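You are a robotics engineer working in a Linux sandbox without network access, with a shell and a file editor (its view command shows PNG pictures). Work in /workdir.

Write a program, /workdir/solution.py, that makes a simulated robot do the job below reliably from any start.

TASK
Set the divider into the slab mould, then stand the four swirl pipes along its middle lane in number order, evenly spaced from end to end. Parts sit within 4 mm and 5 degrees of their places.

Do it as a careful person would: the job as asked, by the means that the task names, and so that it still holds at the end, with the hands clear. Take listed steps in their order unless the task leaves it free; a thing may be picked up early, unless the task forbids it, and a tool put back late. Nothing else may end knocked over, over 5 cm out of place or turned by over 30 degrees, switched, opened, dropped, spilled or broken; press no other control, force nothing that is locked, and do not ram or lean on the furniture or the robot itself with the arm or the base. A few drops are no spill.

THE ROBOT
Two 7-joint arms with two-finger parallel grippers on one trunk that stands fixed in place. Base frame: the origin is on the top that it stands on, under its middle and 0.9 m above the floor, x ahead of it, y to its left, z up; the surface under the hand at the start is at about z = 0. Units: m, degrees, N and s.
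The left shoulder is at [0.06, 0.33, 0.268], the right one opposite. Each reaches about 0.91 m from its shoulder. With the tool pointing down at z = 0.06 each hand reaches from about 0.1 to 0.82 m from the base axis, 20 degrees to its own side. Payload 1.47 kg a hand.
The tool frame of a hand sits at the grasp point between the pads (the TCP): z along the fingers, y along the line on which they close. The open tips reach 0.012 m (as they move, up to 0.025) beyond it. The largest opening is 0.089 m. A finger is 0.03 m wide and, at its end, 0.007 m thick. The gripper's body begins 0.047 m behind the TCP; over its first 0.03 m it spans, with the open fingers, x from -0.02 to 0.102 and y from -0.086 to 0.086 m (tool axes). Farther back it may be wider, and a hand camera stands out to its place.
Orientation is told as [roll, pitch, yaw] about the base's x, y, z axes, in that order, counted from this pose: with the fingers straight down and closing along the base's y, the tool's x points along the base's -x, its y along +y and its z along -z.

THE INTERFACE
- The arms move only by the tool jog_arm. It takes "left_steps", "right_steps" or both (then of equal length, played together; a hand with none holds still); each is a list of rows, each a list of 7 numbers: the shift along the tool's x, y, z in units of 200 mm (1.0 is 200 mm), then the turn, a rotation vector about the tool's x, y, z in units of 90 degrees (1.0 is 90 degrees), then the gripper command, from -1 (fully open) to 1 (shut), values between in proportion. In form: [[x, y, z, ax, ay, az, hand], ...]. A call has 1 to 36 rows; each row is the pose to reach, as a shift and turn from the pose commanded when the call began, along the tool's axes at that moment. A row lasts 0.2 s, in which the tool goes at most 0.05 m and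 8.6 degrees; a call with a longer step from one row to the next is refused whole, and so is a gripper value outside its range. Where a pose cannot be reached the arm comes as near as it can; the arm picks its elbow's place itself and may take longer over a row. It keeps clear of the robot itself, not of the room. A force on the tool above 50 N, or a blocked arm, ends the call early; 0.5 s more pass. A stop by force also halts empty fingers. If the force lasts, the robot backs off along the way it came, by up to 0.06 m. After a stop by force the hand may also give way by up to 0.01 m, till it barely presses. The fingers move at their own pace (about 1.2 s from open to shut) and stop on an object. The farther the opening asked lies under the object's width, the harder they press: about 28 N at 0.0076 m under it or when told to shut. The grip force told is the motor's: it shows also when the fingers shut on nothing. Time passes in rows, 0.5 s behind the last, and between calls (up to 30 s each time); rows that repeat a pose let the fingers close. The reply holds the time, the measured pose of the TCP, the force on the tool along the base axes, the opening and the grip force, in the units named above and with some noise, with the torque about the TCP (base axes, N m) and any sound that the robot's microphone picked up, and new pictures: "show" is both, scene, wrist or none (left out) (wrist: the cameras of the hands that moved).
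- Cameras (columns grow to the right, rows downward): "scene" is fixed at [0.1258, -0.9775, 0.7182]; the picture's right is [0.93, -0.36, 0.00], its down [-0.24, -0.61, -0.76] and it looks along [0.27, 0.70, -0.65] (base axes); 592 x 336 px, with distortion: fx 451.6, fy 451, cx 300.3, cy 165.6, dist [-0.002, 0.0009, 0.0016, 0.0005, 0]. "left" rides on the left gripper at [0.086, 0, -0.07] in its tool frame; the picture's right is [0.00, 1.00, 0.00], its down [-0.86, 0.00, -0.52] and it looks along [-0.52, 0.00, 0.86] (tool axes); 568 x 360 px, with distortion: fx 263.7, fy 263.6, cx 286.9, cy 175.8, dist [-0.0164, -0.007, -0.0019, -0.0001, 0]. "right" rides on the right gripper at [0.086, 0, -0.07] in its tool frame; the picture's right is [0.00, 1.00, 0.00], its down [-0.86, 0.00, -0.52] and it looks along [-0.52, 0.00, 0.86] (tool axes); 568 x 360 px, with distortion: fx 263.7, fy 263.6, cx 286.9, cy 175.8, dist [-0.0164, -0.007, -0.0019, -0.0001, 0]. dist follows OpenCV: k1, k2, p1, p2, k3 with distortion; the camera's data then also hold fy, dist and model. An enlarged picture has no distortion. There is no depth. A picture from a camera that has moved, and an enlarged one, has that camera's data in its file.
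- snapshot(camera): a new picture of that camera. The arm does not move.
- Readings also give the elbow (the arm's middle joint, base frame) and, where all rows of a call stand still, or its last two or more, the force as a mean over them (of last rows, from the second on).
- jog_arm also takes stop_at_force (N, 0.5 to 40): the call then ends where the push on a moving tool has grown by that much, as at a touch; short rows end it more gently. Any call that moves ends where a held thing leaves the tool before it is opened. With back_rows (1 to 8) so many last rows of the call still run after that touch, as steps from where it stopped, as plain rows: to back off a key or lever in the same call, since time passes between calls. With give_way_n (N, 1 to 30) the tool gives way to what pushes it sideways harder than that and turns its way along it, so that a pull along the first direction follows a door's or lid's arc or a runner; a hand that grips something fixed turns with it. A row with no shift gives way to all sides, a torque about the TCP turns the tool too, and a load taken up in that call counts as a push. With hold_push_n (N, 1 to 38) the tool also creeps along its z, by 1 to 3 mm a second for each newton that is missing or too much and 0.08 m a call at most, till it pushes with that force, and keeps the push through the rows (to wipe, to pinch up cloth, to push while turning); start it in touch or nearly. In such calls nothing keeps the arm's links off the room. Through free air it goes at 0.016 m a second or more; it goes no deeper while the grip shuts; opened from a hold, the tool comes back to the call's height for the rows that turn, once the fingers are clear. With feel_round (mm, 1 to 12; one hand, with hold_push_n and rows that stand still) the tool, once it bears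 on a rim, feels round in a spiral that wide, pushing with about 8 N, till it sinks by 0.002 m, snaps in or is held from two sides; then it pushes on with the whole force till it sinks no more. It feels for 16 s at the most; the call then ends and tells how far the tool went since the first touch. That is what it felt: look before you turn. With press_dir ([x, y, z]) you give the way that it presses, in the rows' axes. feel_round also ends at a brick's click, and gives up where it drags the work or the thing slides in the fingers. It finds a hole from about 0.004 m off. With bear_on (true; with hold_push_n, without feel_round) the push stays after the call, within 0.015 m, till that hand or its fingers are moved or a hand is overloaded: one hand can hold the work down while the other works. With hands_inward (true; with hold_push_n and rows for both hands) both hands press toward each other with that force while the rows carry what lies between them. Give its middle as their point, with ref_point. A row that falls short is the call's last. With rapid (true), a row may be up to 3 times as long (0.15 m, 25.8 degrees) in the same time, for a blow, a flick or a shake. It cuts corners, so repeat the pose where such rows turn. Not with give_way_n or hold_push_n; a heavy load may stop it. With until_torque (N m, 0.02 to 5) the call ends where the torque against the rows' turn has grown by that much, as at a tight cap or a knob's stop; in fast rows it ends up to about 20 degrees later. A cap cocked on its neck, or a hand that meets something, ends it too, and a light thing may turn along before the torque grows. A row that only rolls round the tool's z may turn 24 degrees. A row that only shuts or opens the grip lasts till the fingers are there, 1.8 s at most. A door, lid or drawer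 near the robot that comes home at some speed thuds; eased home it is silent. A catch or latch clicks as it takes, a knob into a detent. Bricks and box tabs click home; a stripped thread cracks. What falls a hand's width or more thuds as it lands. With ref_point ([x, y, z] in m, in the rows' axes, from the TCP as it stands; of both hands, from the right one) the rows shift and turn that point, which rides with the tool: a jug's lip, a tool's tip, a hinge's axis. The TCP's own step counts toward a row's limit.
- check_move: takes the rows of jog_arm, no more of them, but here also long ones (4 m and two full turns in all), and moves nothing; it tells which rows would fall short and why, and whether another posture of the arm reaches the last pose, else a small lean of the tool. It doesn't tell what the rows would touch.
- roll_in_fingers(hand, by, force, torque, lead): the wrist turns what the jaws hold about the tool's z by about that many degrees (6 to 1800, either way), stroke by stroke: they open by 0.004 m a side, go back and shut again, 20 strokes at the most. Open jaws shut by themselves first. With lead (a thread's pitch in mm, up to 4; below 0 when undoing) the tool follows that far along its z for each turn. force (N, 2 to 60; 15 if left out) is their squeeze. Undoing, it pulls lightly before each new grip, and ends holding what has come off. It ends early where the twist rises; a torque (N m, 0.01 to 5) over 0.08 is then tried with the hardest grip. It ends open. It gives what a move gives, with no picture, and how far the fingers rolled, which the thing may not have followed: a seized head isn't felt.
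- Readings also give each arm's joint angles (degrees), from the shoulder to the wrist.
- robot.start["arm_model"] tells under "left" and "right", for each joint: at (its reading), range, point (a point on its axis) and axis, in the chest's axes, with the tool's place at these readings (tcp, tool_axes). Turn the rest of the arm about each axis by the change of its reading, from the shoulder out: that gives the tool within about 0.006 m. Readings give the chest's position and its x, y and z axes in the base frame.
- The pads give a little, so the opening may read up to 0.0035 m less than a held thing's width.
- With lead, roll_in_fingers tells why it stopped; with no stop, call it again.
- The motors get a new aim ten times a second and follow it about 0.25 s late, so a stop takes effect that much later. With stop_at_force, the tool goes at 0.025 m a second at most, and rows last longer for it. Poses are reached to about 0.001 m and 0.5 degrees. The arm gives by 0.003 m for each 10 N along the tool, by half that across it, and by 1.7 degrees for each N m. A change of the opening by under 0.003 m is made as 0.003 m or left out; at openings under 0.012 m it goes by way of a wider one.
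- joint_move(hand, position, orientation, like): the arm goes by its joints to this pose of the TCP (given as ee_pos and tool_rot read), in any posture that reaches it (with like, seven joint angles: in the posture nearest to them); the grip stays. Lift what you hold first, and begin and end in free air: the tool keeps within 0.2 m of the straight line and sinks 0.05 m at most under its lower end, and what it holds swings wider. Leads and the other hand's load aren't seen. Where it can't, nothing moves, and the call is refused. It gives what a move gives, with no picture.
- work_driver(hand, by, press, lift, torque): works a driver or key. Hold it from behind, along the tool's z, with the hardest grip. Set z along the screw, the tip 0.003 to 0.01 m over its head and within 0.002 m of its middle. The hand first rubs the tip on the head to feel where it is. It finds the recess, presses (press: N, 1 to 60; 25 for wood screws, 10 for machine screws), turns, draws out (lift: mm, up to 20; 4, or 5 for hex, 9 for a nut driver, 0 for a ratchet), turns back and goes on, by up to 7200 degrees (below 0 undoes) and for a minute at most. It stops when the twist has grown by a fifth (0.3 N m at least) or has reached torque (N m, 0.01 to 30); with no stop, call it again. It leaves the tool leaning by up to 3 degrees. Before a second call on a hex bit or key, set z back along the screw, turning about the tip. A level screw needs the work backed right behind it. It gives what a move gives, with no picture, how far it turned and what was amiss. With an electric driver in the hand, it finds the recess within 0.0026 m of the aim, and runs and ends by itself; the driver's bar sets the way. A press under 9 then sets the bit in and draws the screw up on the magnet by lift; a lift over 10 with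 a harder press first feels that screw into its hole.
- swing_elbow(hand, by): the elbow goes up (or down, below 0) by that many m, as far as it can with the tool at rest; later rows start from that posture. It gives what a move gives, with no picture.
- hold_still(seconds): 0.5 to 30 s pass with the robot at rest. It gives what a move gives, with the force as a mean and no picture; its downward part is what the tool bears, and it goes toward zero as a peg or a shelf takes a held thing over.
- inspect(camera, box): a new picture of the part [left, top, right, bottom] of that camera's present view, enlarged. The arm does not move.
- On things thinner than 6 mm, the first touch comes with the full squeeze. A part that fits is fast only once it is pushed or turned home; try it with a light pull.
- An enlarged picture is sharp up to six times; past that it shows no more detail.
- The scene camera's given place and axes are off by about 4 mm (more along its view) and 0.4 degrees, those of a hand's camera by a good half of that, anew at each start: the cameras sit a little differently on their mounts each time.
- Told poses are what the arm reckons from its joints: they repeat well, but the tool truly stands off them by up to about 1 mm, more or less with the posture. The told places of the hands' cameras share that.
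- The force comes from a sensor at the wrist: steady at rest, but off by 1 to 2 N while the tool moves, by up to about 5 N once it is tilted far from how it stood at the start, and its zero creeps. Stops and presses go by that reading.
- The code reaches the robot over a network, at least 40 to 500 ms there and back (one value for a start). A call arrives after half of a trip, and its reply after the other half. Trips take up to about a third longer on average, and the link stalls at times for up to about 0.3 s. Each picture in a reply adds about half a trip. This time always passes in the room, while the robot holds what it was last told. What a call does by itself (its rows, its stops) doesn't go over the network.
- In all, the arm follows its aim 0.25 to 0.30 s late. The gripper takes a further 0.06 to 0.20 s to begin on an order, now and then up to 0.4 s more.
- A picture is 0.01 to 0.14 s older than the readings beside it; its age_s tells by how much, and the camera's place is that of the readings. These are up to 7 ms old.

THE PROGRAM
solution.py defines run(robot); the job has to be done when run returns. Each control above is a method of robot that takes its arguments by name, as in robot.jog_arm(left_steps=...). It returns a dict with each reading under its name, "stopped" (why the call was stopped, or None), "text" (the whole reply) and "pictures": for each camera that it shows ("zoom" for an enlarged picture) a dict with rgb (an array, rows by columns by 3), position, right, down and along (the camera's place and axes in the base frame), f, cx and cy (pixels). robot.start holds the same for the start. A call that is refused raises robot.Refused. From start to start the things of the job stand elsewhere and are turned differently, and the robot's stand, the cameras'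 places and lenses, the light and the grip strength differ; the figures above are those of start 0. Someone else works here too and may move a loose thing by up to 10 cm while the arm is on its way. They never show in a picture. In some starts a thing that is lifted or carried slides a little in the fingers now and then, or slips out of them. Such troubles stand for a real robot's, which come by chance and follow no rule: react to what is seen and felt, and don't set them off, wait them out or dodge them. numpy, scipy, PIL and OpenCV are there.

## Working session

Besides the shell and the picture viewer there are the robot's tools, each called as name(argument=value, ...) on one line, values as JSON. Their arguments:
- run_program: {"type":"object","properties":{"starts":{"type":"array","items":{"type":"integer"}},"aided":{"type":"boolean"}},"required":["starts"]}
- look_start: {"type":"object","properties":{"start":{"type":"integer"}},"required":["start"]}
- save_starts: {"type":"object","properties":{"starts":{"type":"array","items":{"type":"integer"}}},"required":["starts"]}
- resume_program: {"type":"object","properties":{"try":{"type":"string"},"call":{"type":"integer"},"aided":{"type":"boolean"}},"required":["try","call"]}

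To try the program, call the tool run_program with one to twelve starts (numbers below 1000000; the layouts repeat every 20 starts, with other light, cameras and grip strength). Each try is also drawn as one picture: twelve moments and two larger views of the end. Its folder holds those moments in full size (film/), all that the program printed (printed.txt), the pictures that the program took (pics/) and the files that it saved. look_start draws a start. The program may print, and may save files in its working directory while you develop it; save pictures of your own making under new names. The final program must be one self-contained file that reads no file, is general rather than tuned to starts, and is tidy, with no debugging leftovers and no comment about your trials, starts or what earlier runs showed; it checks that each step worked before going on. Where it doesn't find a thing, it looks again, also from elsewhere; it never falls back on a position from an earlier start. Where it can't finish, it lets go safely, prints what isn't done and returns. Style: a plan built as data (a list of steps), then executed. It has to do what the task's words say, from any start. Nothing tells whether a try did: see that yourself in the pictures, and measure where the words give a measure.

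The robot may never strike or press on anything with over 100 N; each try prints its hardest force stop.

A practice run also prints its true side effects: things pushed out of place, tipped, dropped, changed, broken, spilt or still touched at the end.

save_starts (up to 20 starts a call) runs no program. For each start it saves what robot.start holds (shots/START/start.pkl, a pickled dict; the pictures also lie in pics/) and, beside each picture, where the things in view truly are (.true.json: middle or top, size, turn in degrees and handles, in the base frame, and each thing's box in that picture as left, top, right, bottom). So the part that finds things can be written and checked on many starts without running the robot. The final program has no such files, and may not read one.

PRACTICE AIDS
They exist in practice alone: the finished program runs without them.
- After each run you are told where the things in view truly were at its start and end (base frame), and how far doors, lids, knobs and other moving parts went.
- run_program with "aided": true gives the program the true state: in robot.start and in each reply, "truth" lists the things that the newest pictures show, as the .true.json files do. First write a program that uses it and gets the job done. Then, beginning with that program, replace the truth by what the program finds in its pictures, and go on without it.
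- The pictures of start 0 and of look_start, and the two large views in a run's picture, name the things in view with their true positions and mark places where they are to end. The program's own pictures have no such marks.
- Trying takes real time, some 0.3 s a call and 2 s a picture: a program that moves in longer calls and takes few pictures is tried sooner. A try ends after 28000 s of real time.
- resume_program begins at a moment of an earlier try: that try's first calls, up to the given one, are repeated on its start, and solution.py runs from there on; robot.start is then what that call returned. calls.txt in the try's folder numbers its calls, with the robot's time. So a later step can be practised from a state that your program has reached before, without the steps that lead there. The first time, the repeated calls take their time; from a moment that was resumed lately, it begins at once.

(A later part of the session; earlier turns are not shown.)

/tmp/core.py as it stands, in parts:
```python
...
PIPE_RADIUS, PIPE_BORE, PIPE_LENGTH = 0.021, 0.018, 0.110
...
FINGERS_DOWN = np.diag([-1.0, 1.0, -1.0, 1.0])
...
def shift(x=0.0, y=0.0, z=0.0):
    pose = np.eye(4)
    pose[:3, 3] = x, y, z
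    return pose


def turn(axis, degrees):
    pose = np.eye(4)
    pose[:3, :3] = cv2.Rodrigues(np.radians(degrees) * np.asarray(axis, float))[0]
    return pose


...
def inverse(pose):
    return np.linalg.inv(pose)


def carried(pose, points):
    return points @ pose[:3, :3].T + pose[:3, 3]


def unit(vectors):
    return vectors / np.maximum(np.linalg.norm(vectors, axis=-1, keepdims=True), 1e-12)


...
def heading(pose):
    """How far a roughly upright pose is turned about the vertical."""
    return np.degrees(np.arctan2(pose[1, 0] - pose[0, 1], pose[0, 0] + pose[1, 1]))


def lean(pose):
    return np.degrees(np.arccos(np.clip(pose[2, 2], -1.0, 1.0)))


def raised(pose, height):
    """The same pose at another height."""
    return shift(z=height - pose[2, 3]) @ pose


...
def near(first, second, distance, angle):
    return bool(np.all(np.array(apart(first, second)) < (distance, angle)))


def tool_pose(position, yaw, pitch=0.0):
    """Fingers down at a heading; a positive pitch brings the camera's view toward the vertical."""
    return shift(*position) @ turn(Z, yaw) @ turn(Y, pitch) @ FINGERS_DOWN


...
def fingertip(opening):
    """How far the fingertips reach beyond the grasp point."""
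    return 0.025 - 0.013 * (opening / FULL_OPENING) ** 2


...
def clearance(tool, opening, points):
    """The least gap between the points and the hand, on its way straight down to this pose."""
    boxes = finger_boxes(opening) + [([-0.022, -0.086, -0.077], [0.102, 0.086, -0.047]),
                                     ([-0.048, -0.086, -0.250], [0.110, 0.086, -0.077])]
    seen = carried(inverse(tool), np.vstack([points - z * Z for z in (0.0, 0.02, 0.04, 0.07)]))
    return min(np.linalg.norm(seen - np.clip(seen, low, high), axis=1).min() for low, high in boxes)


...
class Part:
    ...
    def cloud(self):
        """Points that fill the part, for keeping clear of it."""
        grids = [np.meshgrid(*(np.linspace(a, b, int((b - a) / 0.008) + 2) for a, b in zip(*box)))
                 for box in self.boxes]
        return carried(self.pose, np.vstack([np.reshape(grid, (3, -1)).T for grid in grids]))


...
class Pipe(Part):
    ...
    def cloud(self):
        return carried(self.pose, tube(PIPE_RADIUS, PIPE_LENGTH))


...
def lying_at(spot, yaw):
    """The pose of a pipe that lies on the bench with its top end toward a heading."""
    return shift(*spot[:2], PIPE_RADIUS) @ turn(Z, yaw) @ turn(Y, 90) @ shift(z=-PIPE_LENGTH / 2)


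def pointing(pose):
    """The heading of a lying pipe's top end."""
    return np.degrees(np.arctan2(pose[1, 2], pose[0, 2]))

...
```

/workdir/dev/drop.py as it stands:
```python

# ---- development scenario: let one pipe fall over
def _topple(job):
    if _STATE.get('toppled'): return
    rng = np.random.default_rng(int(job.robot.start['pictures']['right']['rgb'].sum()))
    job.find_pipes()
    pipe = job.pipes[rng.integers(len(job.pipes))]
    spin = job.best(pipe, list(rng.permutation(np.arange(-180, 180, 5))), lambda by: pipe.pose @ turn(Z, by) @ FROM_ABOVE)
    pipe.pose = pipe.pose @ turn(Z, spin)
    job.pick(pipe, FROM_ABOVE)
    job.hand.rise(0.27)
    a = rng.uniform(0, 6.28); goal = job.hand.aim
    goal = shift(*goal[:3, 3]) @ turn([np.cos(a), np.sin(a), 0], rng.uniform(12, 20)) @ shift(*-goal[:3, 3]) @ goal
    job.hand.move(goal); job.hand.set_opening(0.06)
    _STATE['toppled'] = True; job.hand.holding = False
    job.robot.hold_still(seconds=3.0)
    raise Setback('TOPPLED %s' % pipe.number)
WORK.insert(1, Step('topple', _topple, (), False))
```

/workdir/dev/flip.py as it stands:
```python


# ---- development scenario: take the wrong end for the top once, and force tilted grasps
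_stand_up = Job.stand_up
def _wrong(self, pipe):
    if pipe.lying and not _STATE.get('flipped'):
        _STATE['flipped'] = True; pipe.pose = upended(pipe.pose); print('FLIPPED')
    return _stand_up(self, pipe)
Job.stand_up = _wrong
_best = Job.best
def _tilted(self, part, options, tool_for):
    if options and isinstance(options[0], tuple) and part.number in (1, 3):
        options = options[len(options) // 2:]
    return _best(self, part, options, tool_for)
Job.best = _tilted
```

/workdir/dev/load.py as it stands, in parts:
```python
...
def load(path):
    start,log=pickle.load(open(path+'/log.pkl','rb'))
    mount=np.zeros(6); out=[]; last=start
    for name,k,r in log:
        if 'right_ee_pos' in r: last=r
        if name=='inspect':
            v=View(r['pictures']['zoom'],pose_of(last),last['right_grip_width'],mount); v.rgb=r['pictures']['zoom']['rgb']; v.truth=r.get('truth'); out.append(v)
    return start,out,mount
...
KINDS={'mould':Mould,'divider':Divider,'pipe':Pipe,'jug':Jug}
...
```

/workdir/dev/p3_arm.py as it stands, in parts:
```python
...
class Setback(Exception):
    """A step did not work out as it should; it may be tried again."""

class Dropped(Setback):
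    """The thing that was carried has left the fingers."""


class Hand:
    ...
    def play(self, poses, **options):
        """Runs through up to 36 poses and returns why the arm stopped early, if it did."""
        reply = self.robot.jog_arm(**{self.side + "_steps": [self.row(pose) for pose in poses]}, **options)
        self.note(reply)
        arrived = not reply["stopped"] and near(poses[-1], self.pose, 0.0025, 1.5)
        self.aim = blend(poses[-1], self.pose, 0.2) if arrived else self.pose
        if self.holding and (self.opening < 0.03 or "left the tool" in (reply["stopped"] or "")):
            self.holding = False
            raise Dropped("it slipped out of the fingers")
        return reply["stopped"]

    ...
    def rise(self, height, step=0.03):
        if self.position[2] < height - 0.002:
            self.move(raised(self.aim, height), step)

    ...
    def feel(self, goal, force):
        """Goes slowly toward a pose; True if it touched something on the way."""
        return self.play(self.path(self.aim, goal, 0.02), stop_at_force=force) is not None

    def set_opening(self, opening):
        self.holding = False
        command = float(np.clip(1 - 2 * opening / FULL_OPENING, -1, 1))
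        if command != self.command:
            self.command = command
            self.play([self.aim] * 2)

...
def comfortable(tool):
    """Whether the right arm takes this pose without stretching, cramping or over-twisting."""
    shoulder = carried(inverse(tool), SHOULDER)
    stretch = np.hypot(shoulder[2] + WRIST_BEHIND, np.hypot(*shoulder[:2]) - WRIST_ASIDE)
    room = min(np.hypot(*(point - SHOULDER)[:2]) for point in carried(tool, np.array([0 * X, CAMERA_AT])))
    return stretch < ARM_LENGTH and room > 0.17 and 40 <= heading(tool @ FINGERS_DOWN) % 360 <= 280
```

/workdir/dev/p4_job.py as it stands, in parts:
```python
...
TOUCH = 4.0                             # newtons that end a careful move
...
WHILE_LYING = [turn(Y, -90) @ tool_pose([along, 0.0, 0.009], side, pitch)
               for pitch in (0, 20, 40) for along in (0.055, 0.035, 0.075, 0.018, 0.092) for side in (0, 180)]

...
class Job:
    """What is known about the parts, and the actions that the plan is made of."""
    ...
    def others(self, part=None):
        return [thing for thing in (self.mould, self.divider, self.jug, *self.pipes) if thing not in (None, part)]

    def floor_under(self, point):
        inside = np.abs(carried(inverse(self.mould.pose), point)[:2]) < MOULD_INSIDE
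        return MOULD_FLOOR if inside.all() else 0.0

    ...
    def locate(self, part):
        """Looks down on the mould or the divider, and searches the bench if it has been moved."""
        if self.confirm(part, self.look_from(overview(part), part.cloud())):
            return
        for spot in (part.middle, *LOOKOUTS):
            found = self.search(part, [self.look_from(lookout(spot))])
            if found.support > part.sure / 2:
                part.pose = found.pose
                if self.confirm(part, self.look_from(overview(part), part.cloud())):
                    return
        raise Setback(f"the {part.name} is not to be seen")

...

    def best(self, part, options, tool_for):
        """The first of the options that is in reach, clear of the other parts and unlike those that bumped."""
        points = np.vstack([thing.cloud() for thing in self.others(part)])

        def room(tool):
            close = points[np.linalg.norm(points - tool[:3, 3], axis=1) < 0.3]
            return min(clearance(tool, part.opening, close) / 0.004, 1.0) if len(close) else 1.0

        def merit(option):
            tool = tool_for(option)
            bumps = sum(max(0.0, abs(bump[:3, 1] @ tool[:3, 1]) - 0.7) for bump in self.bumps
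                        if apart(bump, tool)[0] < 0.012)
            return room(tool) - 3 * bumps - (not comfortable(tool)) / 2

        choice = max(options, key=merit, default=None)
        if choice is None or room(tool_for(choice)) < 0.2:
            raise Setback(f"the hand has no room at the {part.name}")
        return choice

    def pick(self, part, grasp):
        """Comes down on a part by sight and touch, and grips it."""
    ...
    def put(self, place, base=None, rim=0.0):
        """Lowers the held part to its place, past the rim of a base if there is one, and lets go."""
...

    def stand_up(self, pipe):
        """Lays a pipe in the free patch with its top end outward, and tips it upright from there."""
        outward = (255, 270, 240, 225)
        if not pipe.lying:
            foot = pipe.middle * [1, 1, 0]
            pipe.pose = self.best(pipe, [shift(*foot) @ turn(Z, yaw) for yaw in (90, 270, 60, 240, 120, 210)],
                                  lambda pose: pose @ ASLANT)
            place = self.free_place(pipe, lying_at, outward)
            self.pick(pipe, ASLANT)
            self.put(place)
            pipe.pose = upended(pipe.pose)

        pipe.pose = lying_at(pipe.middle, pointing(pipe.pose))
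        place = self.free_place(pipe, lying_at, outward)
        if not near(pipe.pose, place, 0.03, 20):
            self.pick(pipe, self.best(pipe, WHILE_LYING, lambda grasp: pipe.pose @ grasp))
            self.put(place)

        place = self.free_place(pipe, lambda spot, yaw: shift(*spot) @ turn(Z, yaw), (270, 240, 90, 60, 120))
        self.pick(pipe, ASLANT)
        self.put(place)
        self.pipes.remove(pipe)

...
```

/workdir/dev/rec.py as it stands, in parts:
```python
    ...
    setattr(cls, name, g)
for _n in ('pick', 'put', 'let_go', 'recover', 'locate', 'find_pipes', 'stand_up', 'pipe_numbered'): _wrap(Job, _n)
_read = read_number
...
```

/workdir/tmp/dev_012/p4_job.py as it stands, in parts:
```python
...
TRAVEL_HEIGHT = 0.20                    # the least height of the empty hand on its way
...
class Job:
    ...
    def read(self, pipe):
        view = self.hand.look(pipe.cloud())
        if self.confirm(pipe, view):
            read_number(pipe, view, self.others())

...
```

```bash
cd /workdir && python3 - <<'E'
p='dev/p3_arm.py'; s=open(p).read()
s=s.replace('''class Dropped(Setback):
    """The thing that was carried has left the fingers."""''','''class NoRoom(Setback):
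    """Other things are in the hand's way."""''').replace('raise Dropped(','raise Setback(')
open(p,'w').write(s)
p='dev/p4_job.py'; s=open(p).read()
s=s.replace("for pitch in (0, 20, 40) for along","for pitch in (0, 20) for along")
s=s.replace('''    def floor_under(self, point):''','''    def obstacles(self, part):
        return np.vstack([thing.cloud() for thing in self.others(part)])

    def floor_under(self, point):''')
s=s.replace("def best(self, part, options, tool_for):","def best(self, part, options, tool_for, opening=None):")
s=s.replace('''        points = np.vstack([thing.cloud() for thing in self.others(part)])
''','''        points, opening = self.obstacles(part), part.opening if opening is None else opening
''')
s=s.replace("clearance(tool, part.opening, close)","clearance(tool, opening, close)")
s=s.replace('raise Setback(f"the hand has no room','raise NoRoom(f"the hand has no room')
s=s.replace('''    def stand_up(self, pipe):''','''    def roll_clear(self, pipe):
        """Rolls a lying pipe a little away from the nearest thing, under the shut fingertips."""
        level = shift(*pipe.middle) @ turn(Z, pointing(pipe.pose))
        points = carried(inverse(level), self.obstacles(pipe))
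        nearest = points[np.linalg.norm(points * [0.5, 1.0, 1.0], axis=1).argmin()]
        facing = level @ turn(Z, 90 * np.sign(nearest[1]))

        def tool_for(option):
            lead, tilt, along = option
            return facing @ turn(Y, -tilt) @ tool_pose([lead, along, PIPE_RADIUS + fingertip(0.0)], 0)

        options = list(itertools.product((0.010, 0.0, -0.006), (0, 10, 20, 30), (0.0, 0.025, -0.025)))
        lead, tilt, _ = option = self.best(pipe, options, tool_for, opening=0.0)
        self.pipes.remove(pipe)
        self.hand.travel(raised(tool_for(option), TRAVEL_HEIGHT))
        self.hand.set_opening(0.0)
        self.hand.feel(shift(z=-0.004) @ tool_for(option), TOUCH)
        if not near(self.hand.pose, tool_for(option), 0.007, 3.0):
            self.bumps.append(tool_for(option))
            raise Setback("the fingertips do not reach the pipe")
        way, slope = lead + 0.014, np.radians(tilt)
        stroke = way * (1 + np.cos(slope)) * facing[:3, 0] + (way * np.sin(slope) + 0.001) * Z
        self.hand.feel(shift(*-stroke) @ self.hand.aim, 3 * TOUCH)
        self.hand.rise(TRAVEL_HEIGHT, step=0.02)
        self.hand.set_opening(pipe.opening)

    def stand_up(self, pipe):''')
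s=s.replace('''            self.pick(pipe, self.best(pipe, WHILE_LYING, lambda grasp: pipe.pose @ grasp))
            self.put(place)
''','''            try:
                self.pick(pipe, self.best(pipe, WHILE_LYING, lambda grasp: pipe.pose @ grasp))
            except NoRoom:
                return self.roll_clear(pipe)
            self.put(place)
''')
open(p,'w').write(s)
s=open('dev/drop.py').read()
s=s.replace("pipe = job.pipes[rng.integers(len(job.pipes))]","pipe = min(job.pipes, key=lambda p: np.linalg.norm(p.middle - job.jug.middle) + np.linalg.norm(p.middle - job.mould.middle))")
s=s.replace("a = rng.uniform(0, 6.28)","a = rng.uniform(0, 6.28)")
open('dev/drop1.py','w').write(s)
s=open('dev/flip.py').read()
s=s[:s.index('_best = Job.best')]
open('dev/flip.py','w').write(s)
s=open('dev/rec.py').read()
s=s.replace("'stand_up', 'pipe_numbered')","'stand_up', 'pipe_numbered', 'roll_clear')")
open('dev/rec.py','w').write(s)
E
cat > dev/t21.py <<'E'
from load import *
class Stop(Exception): pass
for run in ('015_start24','019_start26','019_start27'):
    fits=pickle.load(open('runs/'+run+'/fits.pkl','rb'))
    f=[f for f in fits if f[2]=='pipe' and f[1].startswith('confirm<walk') and 45<lean(f[4])<135 and f[5]>.7][-1]
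    job=Job.__new__(Job); o={n:KINDS[n](p) for n,p in f[6] if n!='pipe'}
    job.mould,job.divider,job.jug=o['mould'],o['divider'],o.get('jug'); pipe=Pipe(f[4]); job.pipes=[pipe]; job.bumps=[]
    class H:
        def travel(s,t): raise Stop
    job.hand=H(); b=job.best
    def best(*a,**k):
        c=b(*a,**k); print('   ',c if isinstance(c,tuple) else 'grasp', comfortable(a[2](c)), round(heading(a[2](c)@FINGERS_DOWN)%360)); best.c=c; best.t=a[2](c); return c
    job.best=best
    for k in range(7):
        print(run,np.round(pipe.middle,3),round(pointing(pipe.pose)))
        pipe.pose=lying_at(pipe.middle,pointing(pipe.pose)); job.pipes=[pipe]
        try: job.best(pipe,WHILE_LYING,lambda g:pipe.pose@g); break
        except NoRoom:
            try: job.roll_clear(pipe)
            except Stop: pipe.pose=shift(*(unit(best.t[:3,0]*[1,1,0])*(best.c[0]+0.014)))@pipe.pose
            except NoRoom: print('no room to roll'); break
E
python3 dev/t21.py; python3 dev/brief.py 019_start25 100 300 | grep -A12 "pipe_numbered 3" | grep -v "find\|walk" | cut -c1-200 | head -20
```

```text
015_start24 [ 0.39  -0.328  0.021] 91
no room to roll
019_start26 [ 0.528 -0.259  0.021] 54
    (0.01, 30, -0.025) True 144
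019_start26 [ 0.547 -0.273  0.021] 54
    (0.01, 0, 0.0) True 144
019_start26 [ 0.566 -0.287  0.021] 54
    (0.01, 0, 0.0) True 144
019_start26 [ 0.586 -0.301  0.021] 54
    (0.01, 0, 0.0) True 144
019_start26 [ 0.605 -0.316  0.021] 54
    grasp True 54
019_start27 [ 0.478 -0.344  0.021] 30
    (0.01, 0, 0.0) True 120
019_start27 [ 0.49  -0.365  0.021] 30
    grasp True 210
177 pipe_numbered 3 | 181 pick pipe | 183 fit confirm<pick pipe [ 0.5553 -0.2941 0.055 ] sup 0.89 moved 0.4 err [-0.7 -1.1 -0. ] tilt 0.0/0
185 fit confirm<pick pipe [ 0.5554 -0.2938 0.055 ] sup 0.92 moved 0.4 err [-0.6 -0.8 -0. ] tilt 0.0/0
187 put divider | 208 fit confirm<pipe_placed pipe [ 0.2654 -0.4807 0.066 ] sup 0.98 moved 1.5 err [-0.6 -0.7 0. ] tilt 0.0/0
208 recover | 209 pipe_numbered 3 | 214 fit confirm<pipe_placed pipe [ 0.2655 -0.4808 0.066 ] sup 0.98 moved 0.1 err [-0.5 -0.8 0. ] tilt 0.0/0
214 pick pipe | 216 fit confirm<pick pipe [ 0.2654 -0.4804 0.066 ] sup 0.96 moved 0.5 err [-0.6 -0.4 0. ] tilt 0.0/0
218 fit confirm<pick pipe [ 0.2656 -0.4804 0.066 ] sup 0.86 moved 0.2 err [-0.4 -0.4 0. ] tilt 0.0/0
220 put divider | 234 STOP the force on the tool changed by as muc [0.2637, -0.4811, 0.1235] [0.2, 0.7, 0.0]
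241 fit confirm<pipe_placed pipe [ 0.2631 -0.4808 0.066 ] sup 0.99 moved 0.4 err [-0.9 -0.8 -0. ] tilt 0.0/0
250 read [ 0.709 -0.377 0.055] 4 yaw -176 lean 0
257 pick pipe | 259 fit confirm<pick pipe [ 0.7095 -0.3771 0.055 ] sup 0.96 moved 0.5 err [ 0.5 -1.1 0. ] tilt 0.0/0
261 fit confirm<pick pipe [ 0.7094 -0.3772 0.055 ] sup 0.91 moved 0.1 err [ 0.4 -1.2 -0. ] tilt 0.0/0
263 put divider | 280 STOP the force on the tool changed by as muc [0.2632, -0.5425, 0.1226] [0.8, 0.9, -0.8]
```

```bash
cd /workdir && cat build.sh && wc -l dev/p*.py && cat dev/p1_geometry.py dev/p3_arm.py
```

```text
#!/bin/bash
# ./build.sh [rec [scenario]]
cd /workdir
python3 - "$@" <<'PY'
import sys,re
parts=[open('dev/'+f).read().strip('\n') for f in ('p1_geometry.py','p2_vision.py','p3_arm.py','p4_job.py')]
s=re.sub(r'\n{4,}','\n\n\n','\n\n\n'.join(parts))+'\n'
for a in sys.argv[1:]: s+=open('dev/'+a+'.py').read()
compile(s,'solution.py','exec'); open('solution.py','w').write(s); print(s.count('\n'),'lines')
PY
  326 dev/p1_geometry.py
  243 dev/p2_vision.py
  145 dev/p3_arm.py
  482 dev/p4_job.py
   21 dev/polar.py
 1217 total
"""Set the divider into the slab mould and stand the four swirl pipes along its middle lane.

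The right hand does the work and its camera does the looking. Every part is found by fitting
its edges to the pictures. Lengths are in metres, angles in degrees, poses are 4 x 4 matrices.
"""
import contextlib
import copy
import itertools
from collections import namedtuple

import cv2
import numpy as np
from scipy.ndimage import maximum_filter
from scipy.optimize import linear_sum_assignment
from scipy.spatial.transform import Rotation

# The parts. Each has its origin under its middle, x along its length and z up.
MOULD_INSIDE = (0.1272, 0.0910)         # half length and half width within the liner
MOULD_LINER = (0.1295, 0.0935)
MOULD_OUTSIDE = (0.140, 0.105)
MOULD_FLOOR, MOULD_WOOD, MOULD_RIM = 0.011, 0.0725, 0.077
SHEET = 0.003                           # thickness of the divider's walls and end plates
LANE = (0.1225, 0.0255)                 # half length and half width of the middle lane
PLATE_HALF_WIDTH, PLATE_HEIGHT, WALL_HEIGHT = 0.089, 0.100, 0.0845
PIPE_RADIUS, PIPE_BORE, PIPE_LENGTH = 0.021, 0.018, 0.110
JUG_RADIUS, JUG_HEIGHT = 0.0645, 0.135  # of the lye jug's rim
DIGIT_BAND = (0.074, 0.099)             # the heights between which a pipe bears its number
DIGIT_STROKES = {                       # millimetres to the right of the digit's axis and below its top
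    1: [(-4.5, 4.2), (0.7, 1.4), (0.7, 15.8), (-4.5, 15.8), (5.0, 15.8)],
    2: [(-4.2, 4.2), (-2.5, 1.7), (0, 1.2), (3, 2), (4.2, 4.7), (3, 7.5), (-2.5, 12), (-4.5, 15.8), (5, 15.8)],
    3: [(-4.2, 4), (-2.5, 1.7), (0, 1.2), (3, 2), (4.2, 4.5), (2.8, 7.3), (-1, 8.2), (3, 9.2), (4.6, 12),
        (3.3, 15), (0, 15.9), (-3, 15.2), (-4.6, 12.7)],
    4: [(3, 16), (3, 1.2), (1.8, 1.2), (-5.3, 12.2), (5.5, 12.2)],
}

# The hand.
SHOULDER = np.array([0.06, -0.33, 0.268])
ARM_LENGTH, WRIST_BEHIND, WRIST_ASIDE = 0.635, 0.247, 0.076
FULL_OPENING = 0.089
CAMERA_AT = np.array([0.086, 0.0, -0.07])
CAMERA_LOOKS = np.array([-0.515, 0.0, 0.857])
FINGERS_DOWN = np.diag([-1.0, 1.0, -1.0, 1.0])
TRAVEL_HEIGHT = 0.20                    # the least height of the empty hand on its way

X, Y, Z = np.eye(3)


# ---------------------------------------------------------------- geometry

def shift(x=0.0, y=0.0, z=0.0):
    pose = np.eye(4)
    pose[:3, 3] = x, y, z
    return pose


def turn(axis, degrees):
    pose = np.eye(4)
    pose[:3, :3] = cv2.Rodrigues(np.radians(degrees) * np.asarray(axis, float))[0]
    return pose


def nudge(change):
    """The pose given by a shift and a rotation vector in radians."""
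    pose = shift(*change[:3])
    pose[:3, :3] = cv2.Rodrigues(np.asarray(change[3:], float))[0]
    return pose


def inverse(pose):
    return np.linalg.inv(pose)


def carried(pose, points):
    return points @ pose[:3, :3].T + pose[:3, 3]


def unit(vectors):
    return vectors / np.maximum(np.linalg.norm(vectors, axis=-1, keepdims=True), 1e-12)


def wrapped(degrees, about=0.0):
    return (degrees - about + 180.0) % 360.0 - 180.0 + about


def heading(pose):
    """How far a roughly upright pose is turned about the vertical."""
    return np.degrees(np.arctan2(pose[1, 0] - pose[0, 1], pose[0, 0] + pose[1, 1]))


def lean(pose):
    return np.degrees(np.arccos(np.clip(pose[2, 2], -1.0, 1.0)))


def raised(pose, height):
    """The same pose at another height."""
    return shift(z=height - pose[2, 3]) @ pose


def apart(first, second):
    """The distance and the angle between two poses."""
    change = inverse(first) @ second
    return np.linalg.norm(change[:3, 3]), np.degrees(Rotation.from_matrix(change[:3, :3]).magnitude())


def blend(first, second, share):
    change = inverse(first) @ second
    return first @ nudge(share * np.r_[change[:3, 3], Rotation.from_matrix(change[:3, :3]).as_rotvec()])


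def near(first, second, distance, angle):
    return bool(np.all(np.array(apart(first, second)) < (distance, angle)))


def tool_pose(position, yaw, pitch=0.0):
    """Fingers down at a heading; a positive pitch brings the camera's view toward the vertical."""
    return shift(*position) @ turn(Z, yaw) @ turn(Y, pitch) @ FINGERS_DOWN


def boxes_hide(boxes, eye, points):
    """Which points lie behind one of the boxes (low corner, high corner), seen from the eye."""
    rays = np.where(np.abs(points - eye) < 1e-9, 1e-9, points - eye)
    hidden = np.zeros(len(points), bool)
    for low, high in boxes:
        near, far = (low + 0.0003 - eye) / rays, (high - 0.0003 - eye) / rays
        enters, leaves = np.minimum(near, far).max(1), np.maximum(near, far).min(1)
        hidden |= (enters < leaves) & (enters < 1.0) & (leaves > 0.0)
    return hidden


def mirrored(low, high, axis):
    """A box and its mirror image along an axis."""
    low, high, flip = np.array(low), np.array(high), 1.0 - 2.0 * axis
    return [(low, high), (np.minimum(low * flip, high * flip), np.maximum(low * flip, high * flip))]


def fingertip(opening):
    """How far the fingertips reach beyond the grasp point."""
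    return 0.025 - 0.013 * (opening / FULL_OPENING) ** 2


def finger_boxes(opening):
    half, tip = opening / 2, fingertip(opening)
    return (mirrored([-0.016, half, tip - 0.025], [0.016, half + 0.009, tip], Y)
            + mirrored([-0.017, half, tip - 0.045], [0.017, half + 0.018, tip - 0.025], Y)
            + mirrored([-0.020, half, -0.080], [0.020, half + 0.042, tip - 0.045], Y))


def clearance(tool, opening, points):
    """The least gap between the points and the hand, on its way straight down to this pose."""
    boxes = finger_boxes(opening) + [([-0.022, -0.086, -0.077], [0.102, 0.086, -0.047]),
                                     ([-0.048, -0.086, -0.250], [0.110, 0.086, -0.077])]
    seen = carried(inverse(tool), np.vstack([points - z * Z for z in (0.0, 0.02, 0.04, 0.07)]))
    return min(np.linalg.norm(seen - np.clip(seen, low, high), axis=1).min() for low, high in boxes)


# ---------------------------------------------------------------- the parts

BRIGHTNESS, BLUE, WOOD, GRAIN = range(4)
CHANNELS = np.array([[1 / 3, 1 / 3, 1 / 3], [0.0, 0.0, 1.0], [1.0, 0.0, -1.0]], np.float32)

# Points on edges, the edges' directions, the side on which the channel is higher (zero: either).
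Edges = namedtuple("Edges", "points tangents higher channel")


def joined(pieces):
    return Edges(*map(np.concatenate, zip(*pieces)))


def line(start, end, higher=0 * X, channel=BRIGHTNESS):
    start, end = np.array(start), np.array(end)
    count = int(np.linalg.norm(end - start) / 0.004)
    points = start + np.outer((np.arange(count) + 0.5) / count, end - start)
    return Edges(points, np.tile(unit(end - start), (count, 1)), np.tile(higher, (count, 1)),
                 np.full(count, channel))


def rectangle(half, z, outward, channel):
    """The sides of a level rectangle, short of its corners."""
    a, b = half
    return joined([side for s in (-1, 1) for side in (
        line([0.008 - a, s * b, z], [a - 0.008, s * b, z], outward * s * Y, channel),
        line([s * a, 0.008 - b, z], [s * a, b - 0.008, z], outward * s * X, channel))])


def circle(radius, z, outward=0.0, angles=np.arange(0.0, 360.0, 7.5)):
    spokes = np.outer(np.cos(np.radians(angles)), X) + np.outer(np.sin(np.radians(angles)), Y)
    return Edges(radius * spokes + z * Z, np.cross(Z, spokes), outward * spokes,
                 np.full(len(angles), BRIGHTNESS))


def tube(radius, height):
    """Points on the wall of an upright tube."""
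    angles = np.arange(0.0, 360.0, np.degrees(0.006 / radius))
    return np.vstack([circle(radius, z, angles=angles).points for z in np.linspace(0.0, height, 14)])


class Part:
    """A thing at a pose; the subclasses give its shape in its own frame."""
    boxes = []
    yaws = np.arange(45.0, 225.0, 4.0)  # the headings at which it is searched for
    support = 0.0                       # the share of its edges that the last fit found

    def __init__(self, pose):
        self.pose = pose

    def at(self, pose):
        other = copy.copy(self)
        other.pose = pose
        return other

    @property
    def middle(self):
        return carried(self.pose, self.height / 2 * Z)

    def edges(self, eye):
        return self.outline

    def flat_on(self, floor):
        """The nearest pose in which the part rests flat on a floor."""
        return shift(*self.middle[:2], floor) @ turn(Z, heading(self.pose))

    def hides(self, eye, points):
        back = inverse(self.pose)
        return boxes_hide(self.boxes, carried(back, eye), carried(back, points))

    def cloud(self):
        """Points that fill the part, for keeping clear of it."""
        grids = [np.meshgrid(*(np.linspace(a, b, int((b - a) / 0.008) + 2) for a, b in zip(*box)))
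                 for box in self.boxes]
        return carried(self.pose, np.vstack([np.reshape(grid, (3, -1)).T for grid in grids]))


class Mould(Part):
    name, height, sure = "mould", MOULD_RIM, 0.45
    boxes = (mirrored([MOULD_INSIDE[0], -MOULD_OUTSIDE[1], 0], [*MOULD_OUTSIDE, MOULD_WOOD], X)
             + mirrored([-MOULD_OUTSIDE[0], MOULD_INSIDE[1], 0], [*MOULD_OUTSIDE, MOULD_WOOD], Y))
    outline = joined([rectangle(MOULD_INSIDE, MOULD_RIM, 1, BRIGHTNESS),
                      rectangle(MOULD_LINER, MOULD_RIM, -1, BLUE),
                      rectangle(MOULD_OUTSIDE, MOULD_WOOD, -1, WOOD)])


class Divider(Part):
    name, height, sure = "divider", PLATE_HEIGHT, 0.55
    width, opening = 2 * (LANE[1] + SHEET), FULL_OPENING
    boxes = (mirrored([LANE[0], -PLATE_HALF_WIDTH, 0], [LANE[0] + SHEET, PLATE_HALF_WIDTH, PLATE_HEIGHT], X)
             + mirrored([-LANE[0], LANE[1], 0], [LANE[0], LANE[1] + SHEET, WALL_HEIGHT], Y))
    outline = joined([edge for s in (-1, 1) for out, side in ((0.0, s), (SHEET, -s)) for edge in (
        line([s * (LANE[0] + out), -0.085, PLATE_HEIGHT], [s * (LANE[0] + out), 0.085, PLATE_HEIGHT], side * X),
        line([-0.116, s * (LANE[1] + out), WALL_HEIGHT], [0.116, s * (LANE[1] + out), WALL_HEIGHT], side * Y))])
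    feet = joined([line([-0.116, s * LANE[1], 0], [0.116, s * LANE[1], 0]) for s in (-1, 1)])

    def edges(self, eye):
        """The top edges, and from close by also the middle lane's lower edges."""
        return joined([self.outline, self.feet]) if eye[2] < 0.18 else self.outline


class Pipe(Part):
    name, height, sure = "pipe", PIPE_LENGTH, 0.7
    width, opening = 2 * PIPE_RADIUS, 0.052
    outline = joined([circle(PIPE_RADIUS, PIPE_LENGTH), circle(PIPE_BORE, PIPE_LENGTH)])
    lying_outline = rectangle((PIPE_LENGTH / 2, PIPE_RADIUS), PIPE_RADIUS, 0, BRIGHTNESS)
    number = None

    @property
    def lying(self):
        return 45 < lean(self.pose) < 135

    def flat_on(self, floor):
        axis = self.pose[:3, 2]
        level = unit(axis * ([1, 1, 0] if self.lying else Z))
        righting = nudge(np.r_[0 * X, np.cross(axis, level)]) @ shift(*-self.middle) @ self.pose
        return shift(*self.middle[:2], floor + (PIPE_RADIUS if self.lying else PIPE_LENGTH / 2)) @ righting

    def edges(self, eye):
        """The two flanks, and at each end the whole rim or the arc that faces the eye."""
        facing = np.degrees(np.arctan2(eye[1], eye[0]))
        aside = max(np.hypot(*eye[:2]), PIPE_RADIUS)
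        spread = np.degrees(np.arccos(PIPE_RADIUS / aside))
        pieces = []
        if spread > 30:
            for foot in circle(PIPE_RADIUS, 0.0, angles=[facing - spread, facing + spread]).points:
                pieces.append(line(foot + 0.004 * Z, foot + (PIPE_LENGTH - 0.004) * Z))
        for z, beyond in ((0.0, -eye[2]), (PIPE_LENGTH, eye[2] - PIPE_LENGTH)):
            if beyond > 0.15 * aside:
                pieces += [circle(PIPE_RADIUS, z), circle(PIPE_BORE, z, outward=1.0)]
            elif spread > 30:
                pieces.append(circle(PIPE_RADIUS, z, angles=facing + np.arange(7.5 - spread, spread, 7.5)))
        return joined(pieces)

    def hides(self, eye, points):
        back = inverse(self.pose)
        eye, rays = carried(back, eye), (points - eye) @ back[:3, :3].T + 1e-9
        ends = np.sort((np.array([0.0005, PIPE_LENGTH - 0.0005]) - eye[2]) / rays[:, 2:], axis=1)
        first, last = np.maximum(ends[:, 0], 0.0), np.minimum(ends[:, 1], 1.0)
        nearest = np.clip(-(rays[:, :2] @ eye[:2]) / (rays[:, :2] ** 2).sum(1), first, last)
        miss = np.linalg.norm(eye[:2] + nearest[:, None] * rays[:, :2], axis=1)
        return (first < last) & (miss < PIPE_RADIUS - 0.0005)

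    def cloud(self):
        return carried(self.pose, tube(PIPE_RADIUS, PIPE_LENGTH))


class Jug(Part):
    """The clear jug that stands among the pipes; it is only kept clear of."""
    name, height, sure, yaws = "jug", JUG_HEIGHT, 0.3, [0.0]
    outline = circle(JUG_RADIUS, JUG_HEIGHT, angles=np.arange(0.0, 360.0, 4.0))

    def cloud(self):
        return carried(self.pose, tube(JUG_RADIUS + 0.008, JUG_HEIGHT + 0.004))




def upended(pose):
    """The pose of a pipe that fills the same room with its ends swapped."""
    return pose @ shift(z=PIPE_LENGTH) @ turn(X, 180)


def lying_at(spot, yaw):
    """The pose of a pipe that lies on the bench with its top end toward a heading."""
    return shift(*spot[:2], PIPE_RADIUS) @ turn(Z, yaw) @ turn(Y, 90) @ shift(z=-PIPE_LENGTH / 2)


def pointing(pose):
    """The heading of a lying pipe's top end."""
    return np.degrees(np.arctan2(pose[1, 2], pose[0, 2]))
# ---------------------------------------------------------------- the hand

class Setback(Exception):
    """A step did not work out as it should; it may be tried again."""


class NoRoom(Setback):
    """Other things are in the hand's way."""


class Hand:
    """Moves one hand to poses in the base frame, and takes pictures with its camera."""

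    def __init__(self, robot, side, mid_yaw):
        self.robot, self.side = robot, side
        self.mid_yaw = mid_yaw          # the heading in the middle of the wrist's range
        self.command = -1.0
        self.holding = False
        self.mount = np.zeros(6)
        self.lens = robot.start["pictures"][side]
        self.note(robot.start)
        self.home, self.home_joints = tool_pose([*self.position[:2], 0.36], 0), self.joints
        self.aim = self.pose            # the pose last commanded; the arm scatters a little about it

    def note(self, reply):
        self.pose = shift(*reply[self.side + "_ee_pos"])
        self.pose[:3, :3] = Rotation.from_euler("xyz", reply[self.side + "_tool_rot"], degrees=True).as_matrix()
        self.pose = self.pose @ FINGERS_DOWN
        self.opening = reply[self.side + "_grip_width"]
        self.joints = np.array(reply[self.side + "_joint angles"])

    @property
    def position(self):
        return self.pose[:3, 3]

    def path(self, start, goal, step):
        """Poses along the straight way, eased at both ends; the wrist turns within its range."""
        yaws = [wrapped(heading(pose @ FINGERS_DOWN), self.mid_yaw) for pose in (start, goal)]
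        tilts = [(turn(Z, -yaw) @ pose)[:3, :3] for yaw, pose in zip(yaws, (start, goal))]
        tilting = Rotation.from_matrix(tilts[0].T @ tilts[1]).as_rotvec(degrees=True)
        way = goal[:3, 3] - start[:3, 3]
        rows = max(np.linalg.norm(way) / step, (abs(yaws[1] - yaws[0]) + np.linalg.norm(tilting)) / 8.0)
        speeds = np.r_[0.5, np.ones(int(rows)), 0.5] if rows > 1 else np.ones(1)
        poses = []
        for share in np.cumsum(speeds) / speeds.sum():
            pose = shift(*(start[:3, 3] + share * way)) @ turn(Z, yaws[0] + share * (yaws[1] - yaws[0]))
            pose[:3, :3] = pose[:3, :3] @ tilts[0] @ turn(tilting, share)[:3, :3]
            poses.append(pose)
        return poses

    def row(self, pose):
        change = inverse(self.aim) @ pose
        twist = Rotation.from_matrix(change[:3, :3]).as_rotvec(degrees=True)
        return [*map(float, change[:3, 3] / 0.2), *map(float, twist / 90), self.command]

    def play(self, poses, **options):
        """Runs through up to 36 poses and returns why the arm stopped early, if it did."""
        reply = self.robot.jog_arm(**{self.side + "_steps": [self.row(pose) for pose in poses]}, **options)
        self.note(reply)
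        arrived = not reply["stopped"] and near(poses[-1], self.pose, 0.0025, 1.5)
        self.aim = blend(poses[-1], self.pose, 0.2) if arrived else self.pose
        if self.holding and (self.opening < 0.03 or "left the tool" in (reply["stopped"] or "")):
            self.holding = False
            raise Setback("it slipped out of the fingers")
        return reply["stopped"]

    def move(self, goal, step=0.035):
        """Goes to a pose through free air."""
        poses = self.path(self.aim, goal, step)
        if len(poses) > 36:
            self.move(poses[len(poses) // 2], step)
            poses = self.path(self.aim, goal, step)[:36]
        stopped = self.play(poses)
        if stopped:
            raise Setback(stopped)

    def rise(self, height, step=0.03):
        if self.position[2] < height - 0.002:
            self.move(raised(self.aim, height), step)

    def travel(self, goal):
        """Takes the empty hand to a pose above the things.

        The elbow wanders as the wrist turns to and fro. If it has gone far, or a joint has
        reached its end, the arm first takes up its starting posture again.
        """
        self.rise(TRAVEL_HEIGHT)
        self.move(goal)
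        if np.abs(self.joints - self.home_joints)[:5].max() > 110 or not near(self.pose, goal, 0.01, 5.0):
            self.move(self.home)
            with contextlib.suppress(self.robot.Refused):
                self.note(self.robot.joint_move(hand=self.side, position=self.home[:3, 3].tolist(),
                                                orientation=[0.0, 0.0, 0.0], like=self.home_joints.tolist()))
            self.aim = self.pose
            self.move(goal)

    def feel(self, goal, force):
        """Goes slowly toward a pose; True if it touched something on the way."""
        return self.play(self.path(self.aim, goal, 0.02), stop_at_force=force) is not None

    def set_opening(self, opening):
        self.holding = False
        command = float(np.clip(1 - 2 * opening / FULL_OPENING, -1, 1))
        if command != self.command:
            self.command = command
            self.play([self.aim] * 2)

    def grip(self, width):
        """Shuts the fingers on a thing of this width."""
        self.command = 1.0
        self.play([self.aim] * 2)
        if abs(self.opening - width) > 0.005:
            raise Setback("the fingers did not close on it")
        self.holding = True

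    def look(self, around=None):
        """A picture of the whole view, or one enlarged to the given points."""
        size = np.array(self.lens["rgb"].shape[1::-1])
        middle, half = size / 2, size / 2
        if around is not None:
            seen = carried(inverse(self.pose), around) - CAMERA_AT
            depth = np.maximum(seen @ CAMERA_LOOKS, 0.005)
            pixels = (np.column_stack([seen @ Y, seen @ np.cross(CAMERA_LOOKS, Y)]) / depth[:, None]
                      * self.lens["f"] + [self.lens["cx"], self.lens["cy"]])
            low, high = np.clip(pixels.min(0) - 8, 0, size), np.clip(pixels.max(0) + 8, 0, size)
            half = size / 2 * max(((high - low) / size).max(), 0.2)
            middle = np.clip((low + high) / 2, half, size - half)
        box = [int(round(edge)) for edge in np.r_[middle - half, middle + half]]
        picture = self.robot.inspect(camera=self.side, box=box)["pictures"]["zoom"]
        return View(picture, self.pose, self.opening, self.mount)


def viewpoint(eye, yaw, pitch=0.0):
    """The tool pose that has the camera at `eye`."""
    return tool_pose(eye, yaw, pitch) @ shift(*-CAMERA_AT)




def comfortable(tool):
    """Whether the right arm takes this pose without stretching, cramping or over-twisting."""
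    shoulder = carried(inverse(tool), SHOULDER)
    stretch = np.hypot(shoulder[2] + WRIST_BEHIND, np.hypot(*shoulder[:2]) - WRIST_ASIDE)
    room = min(np.hypot(*(point - SHOULDER)[:2]) for point in carried(tool, np.array([0 * X, CAMERA_AT])))
    return stretch < ARM_LENGTH and room > 0.17 and 40 <= heading(tool @ FINGERS_DOWN) % 360 <= 280
```

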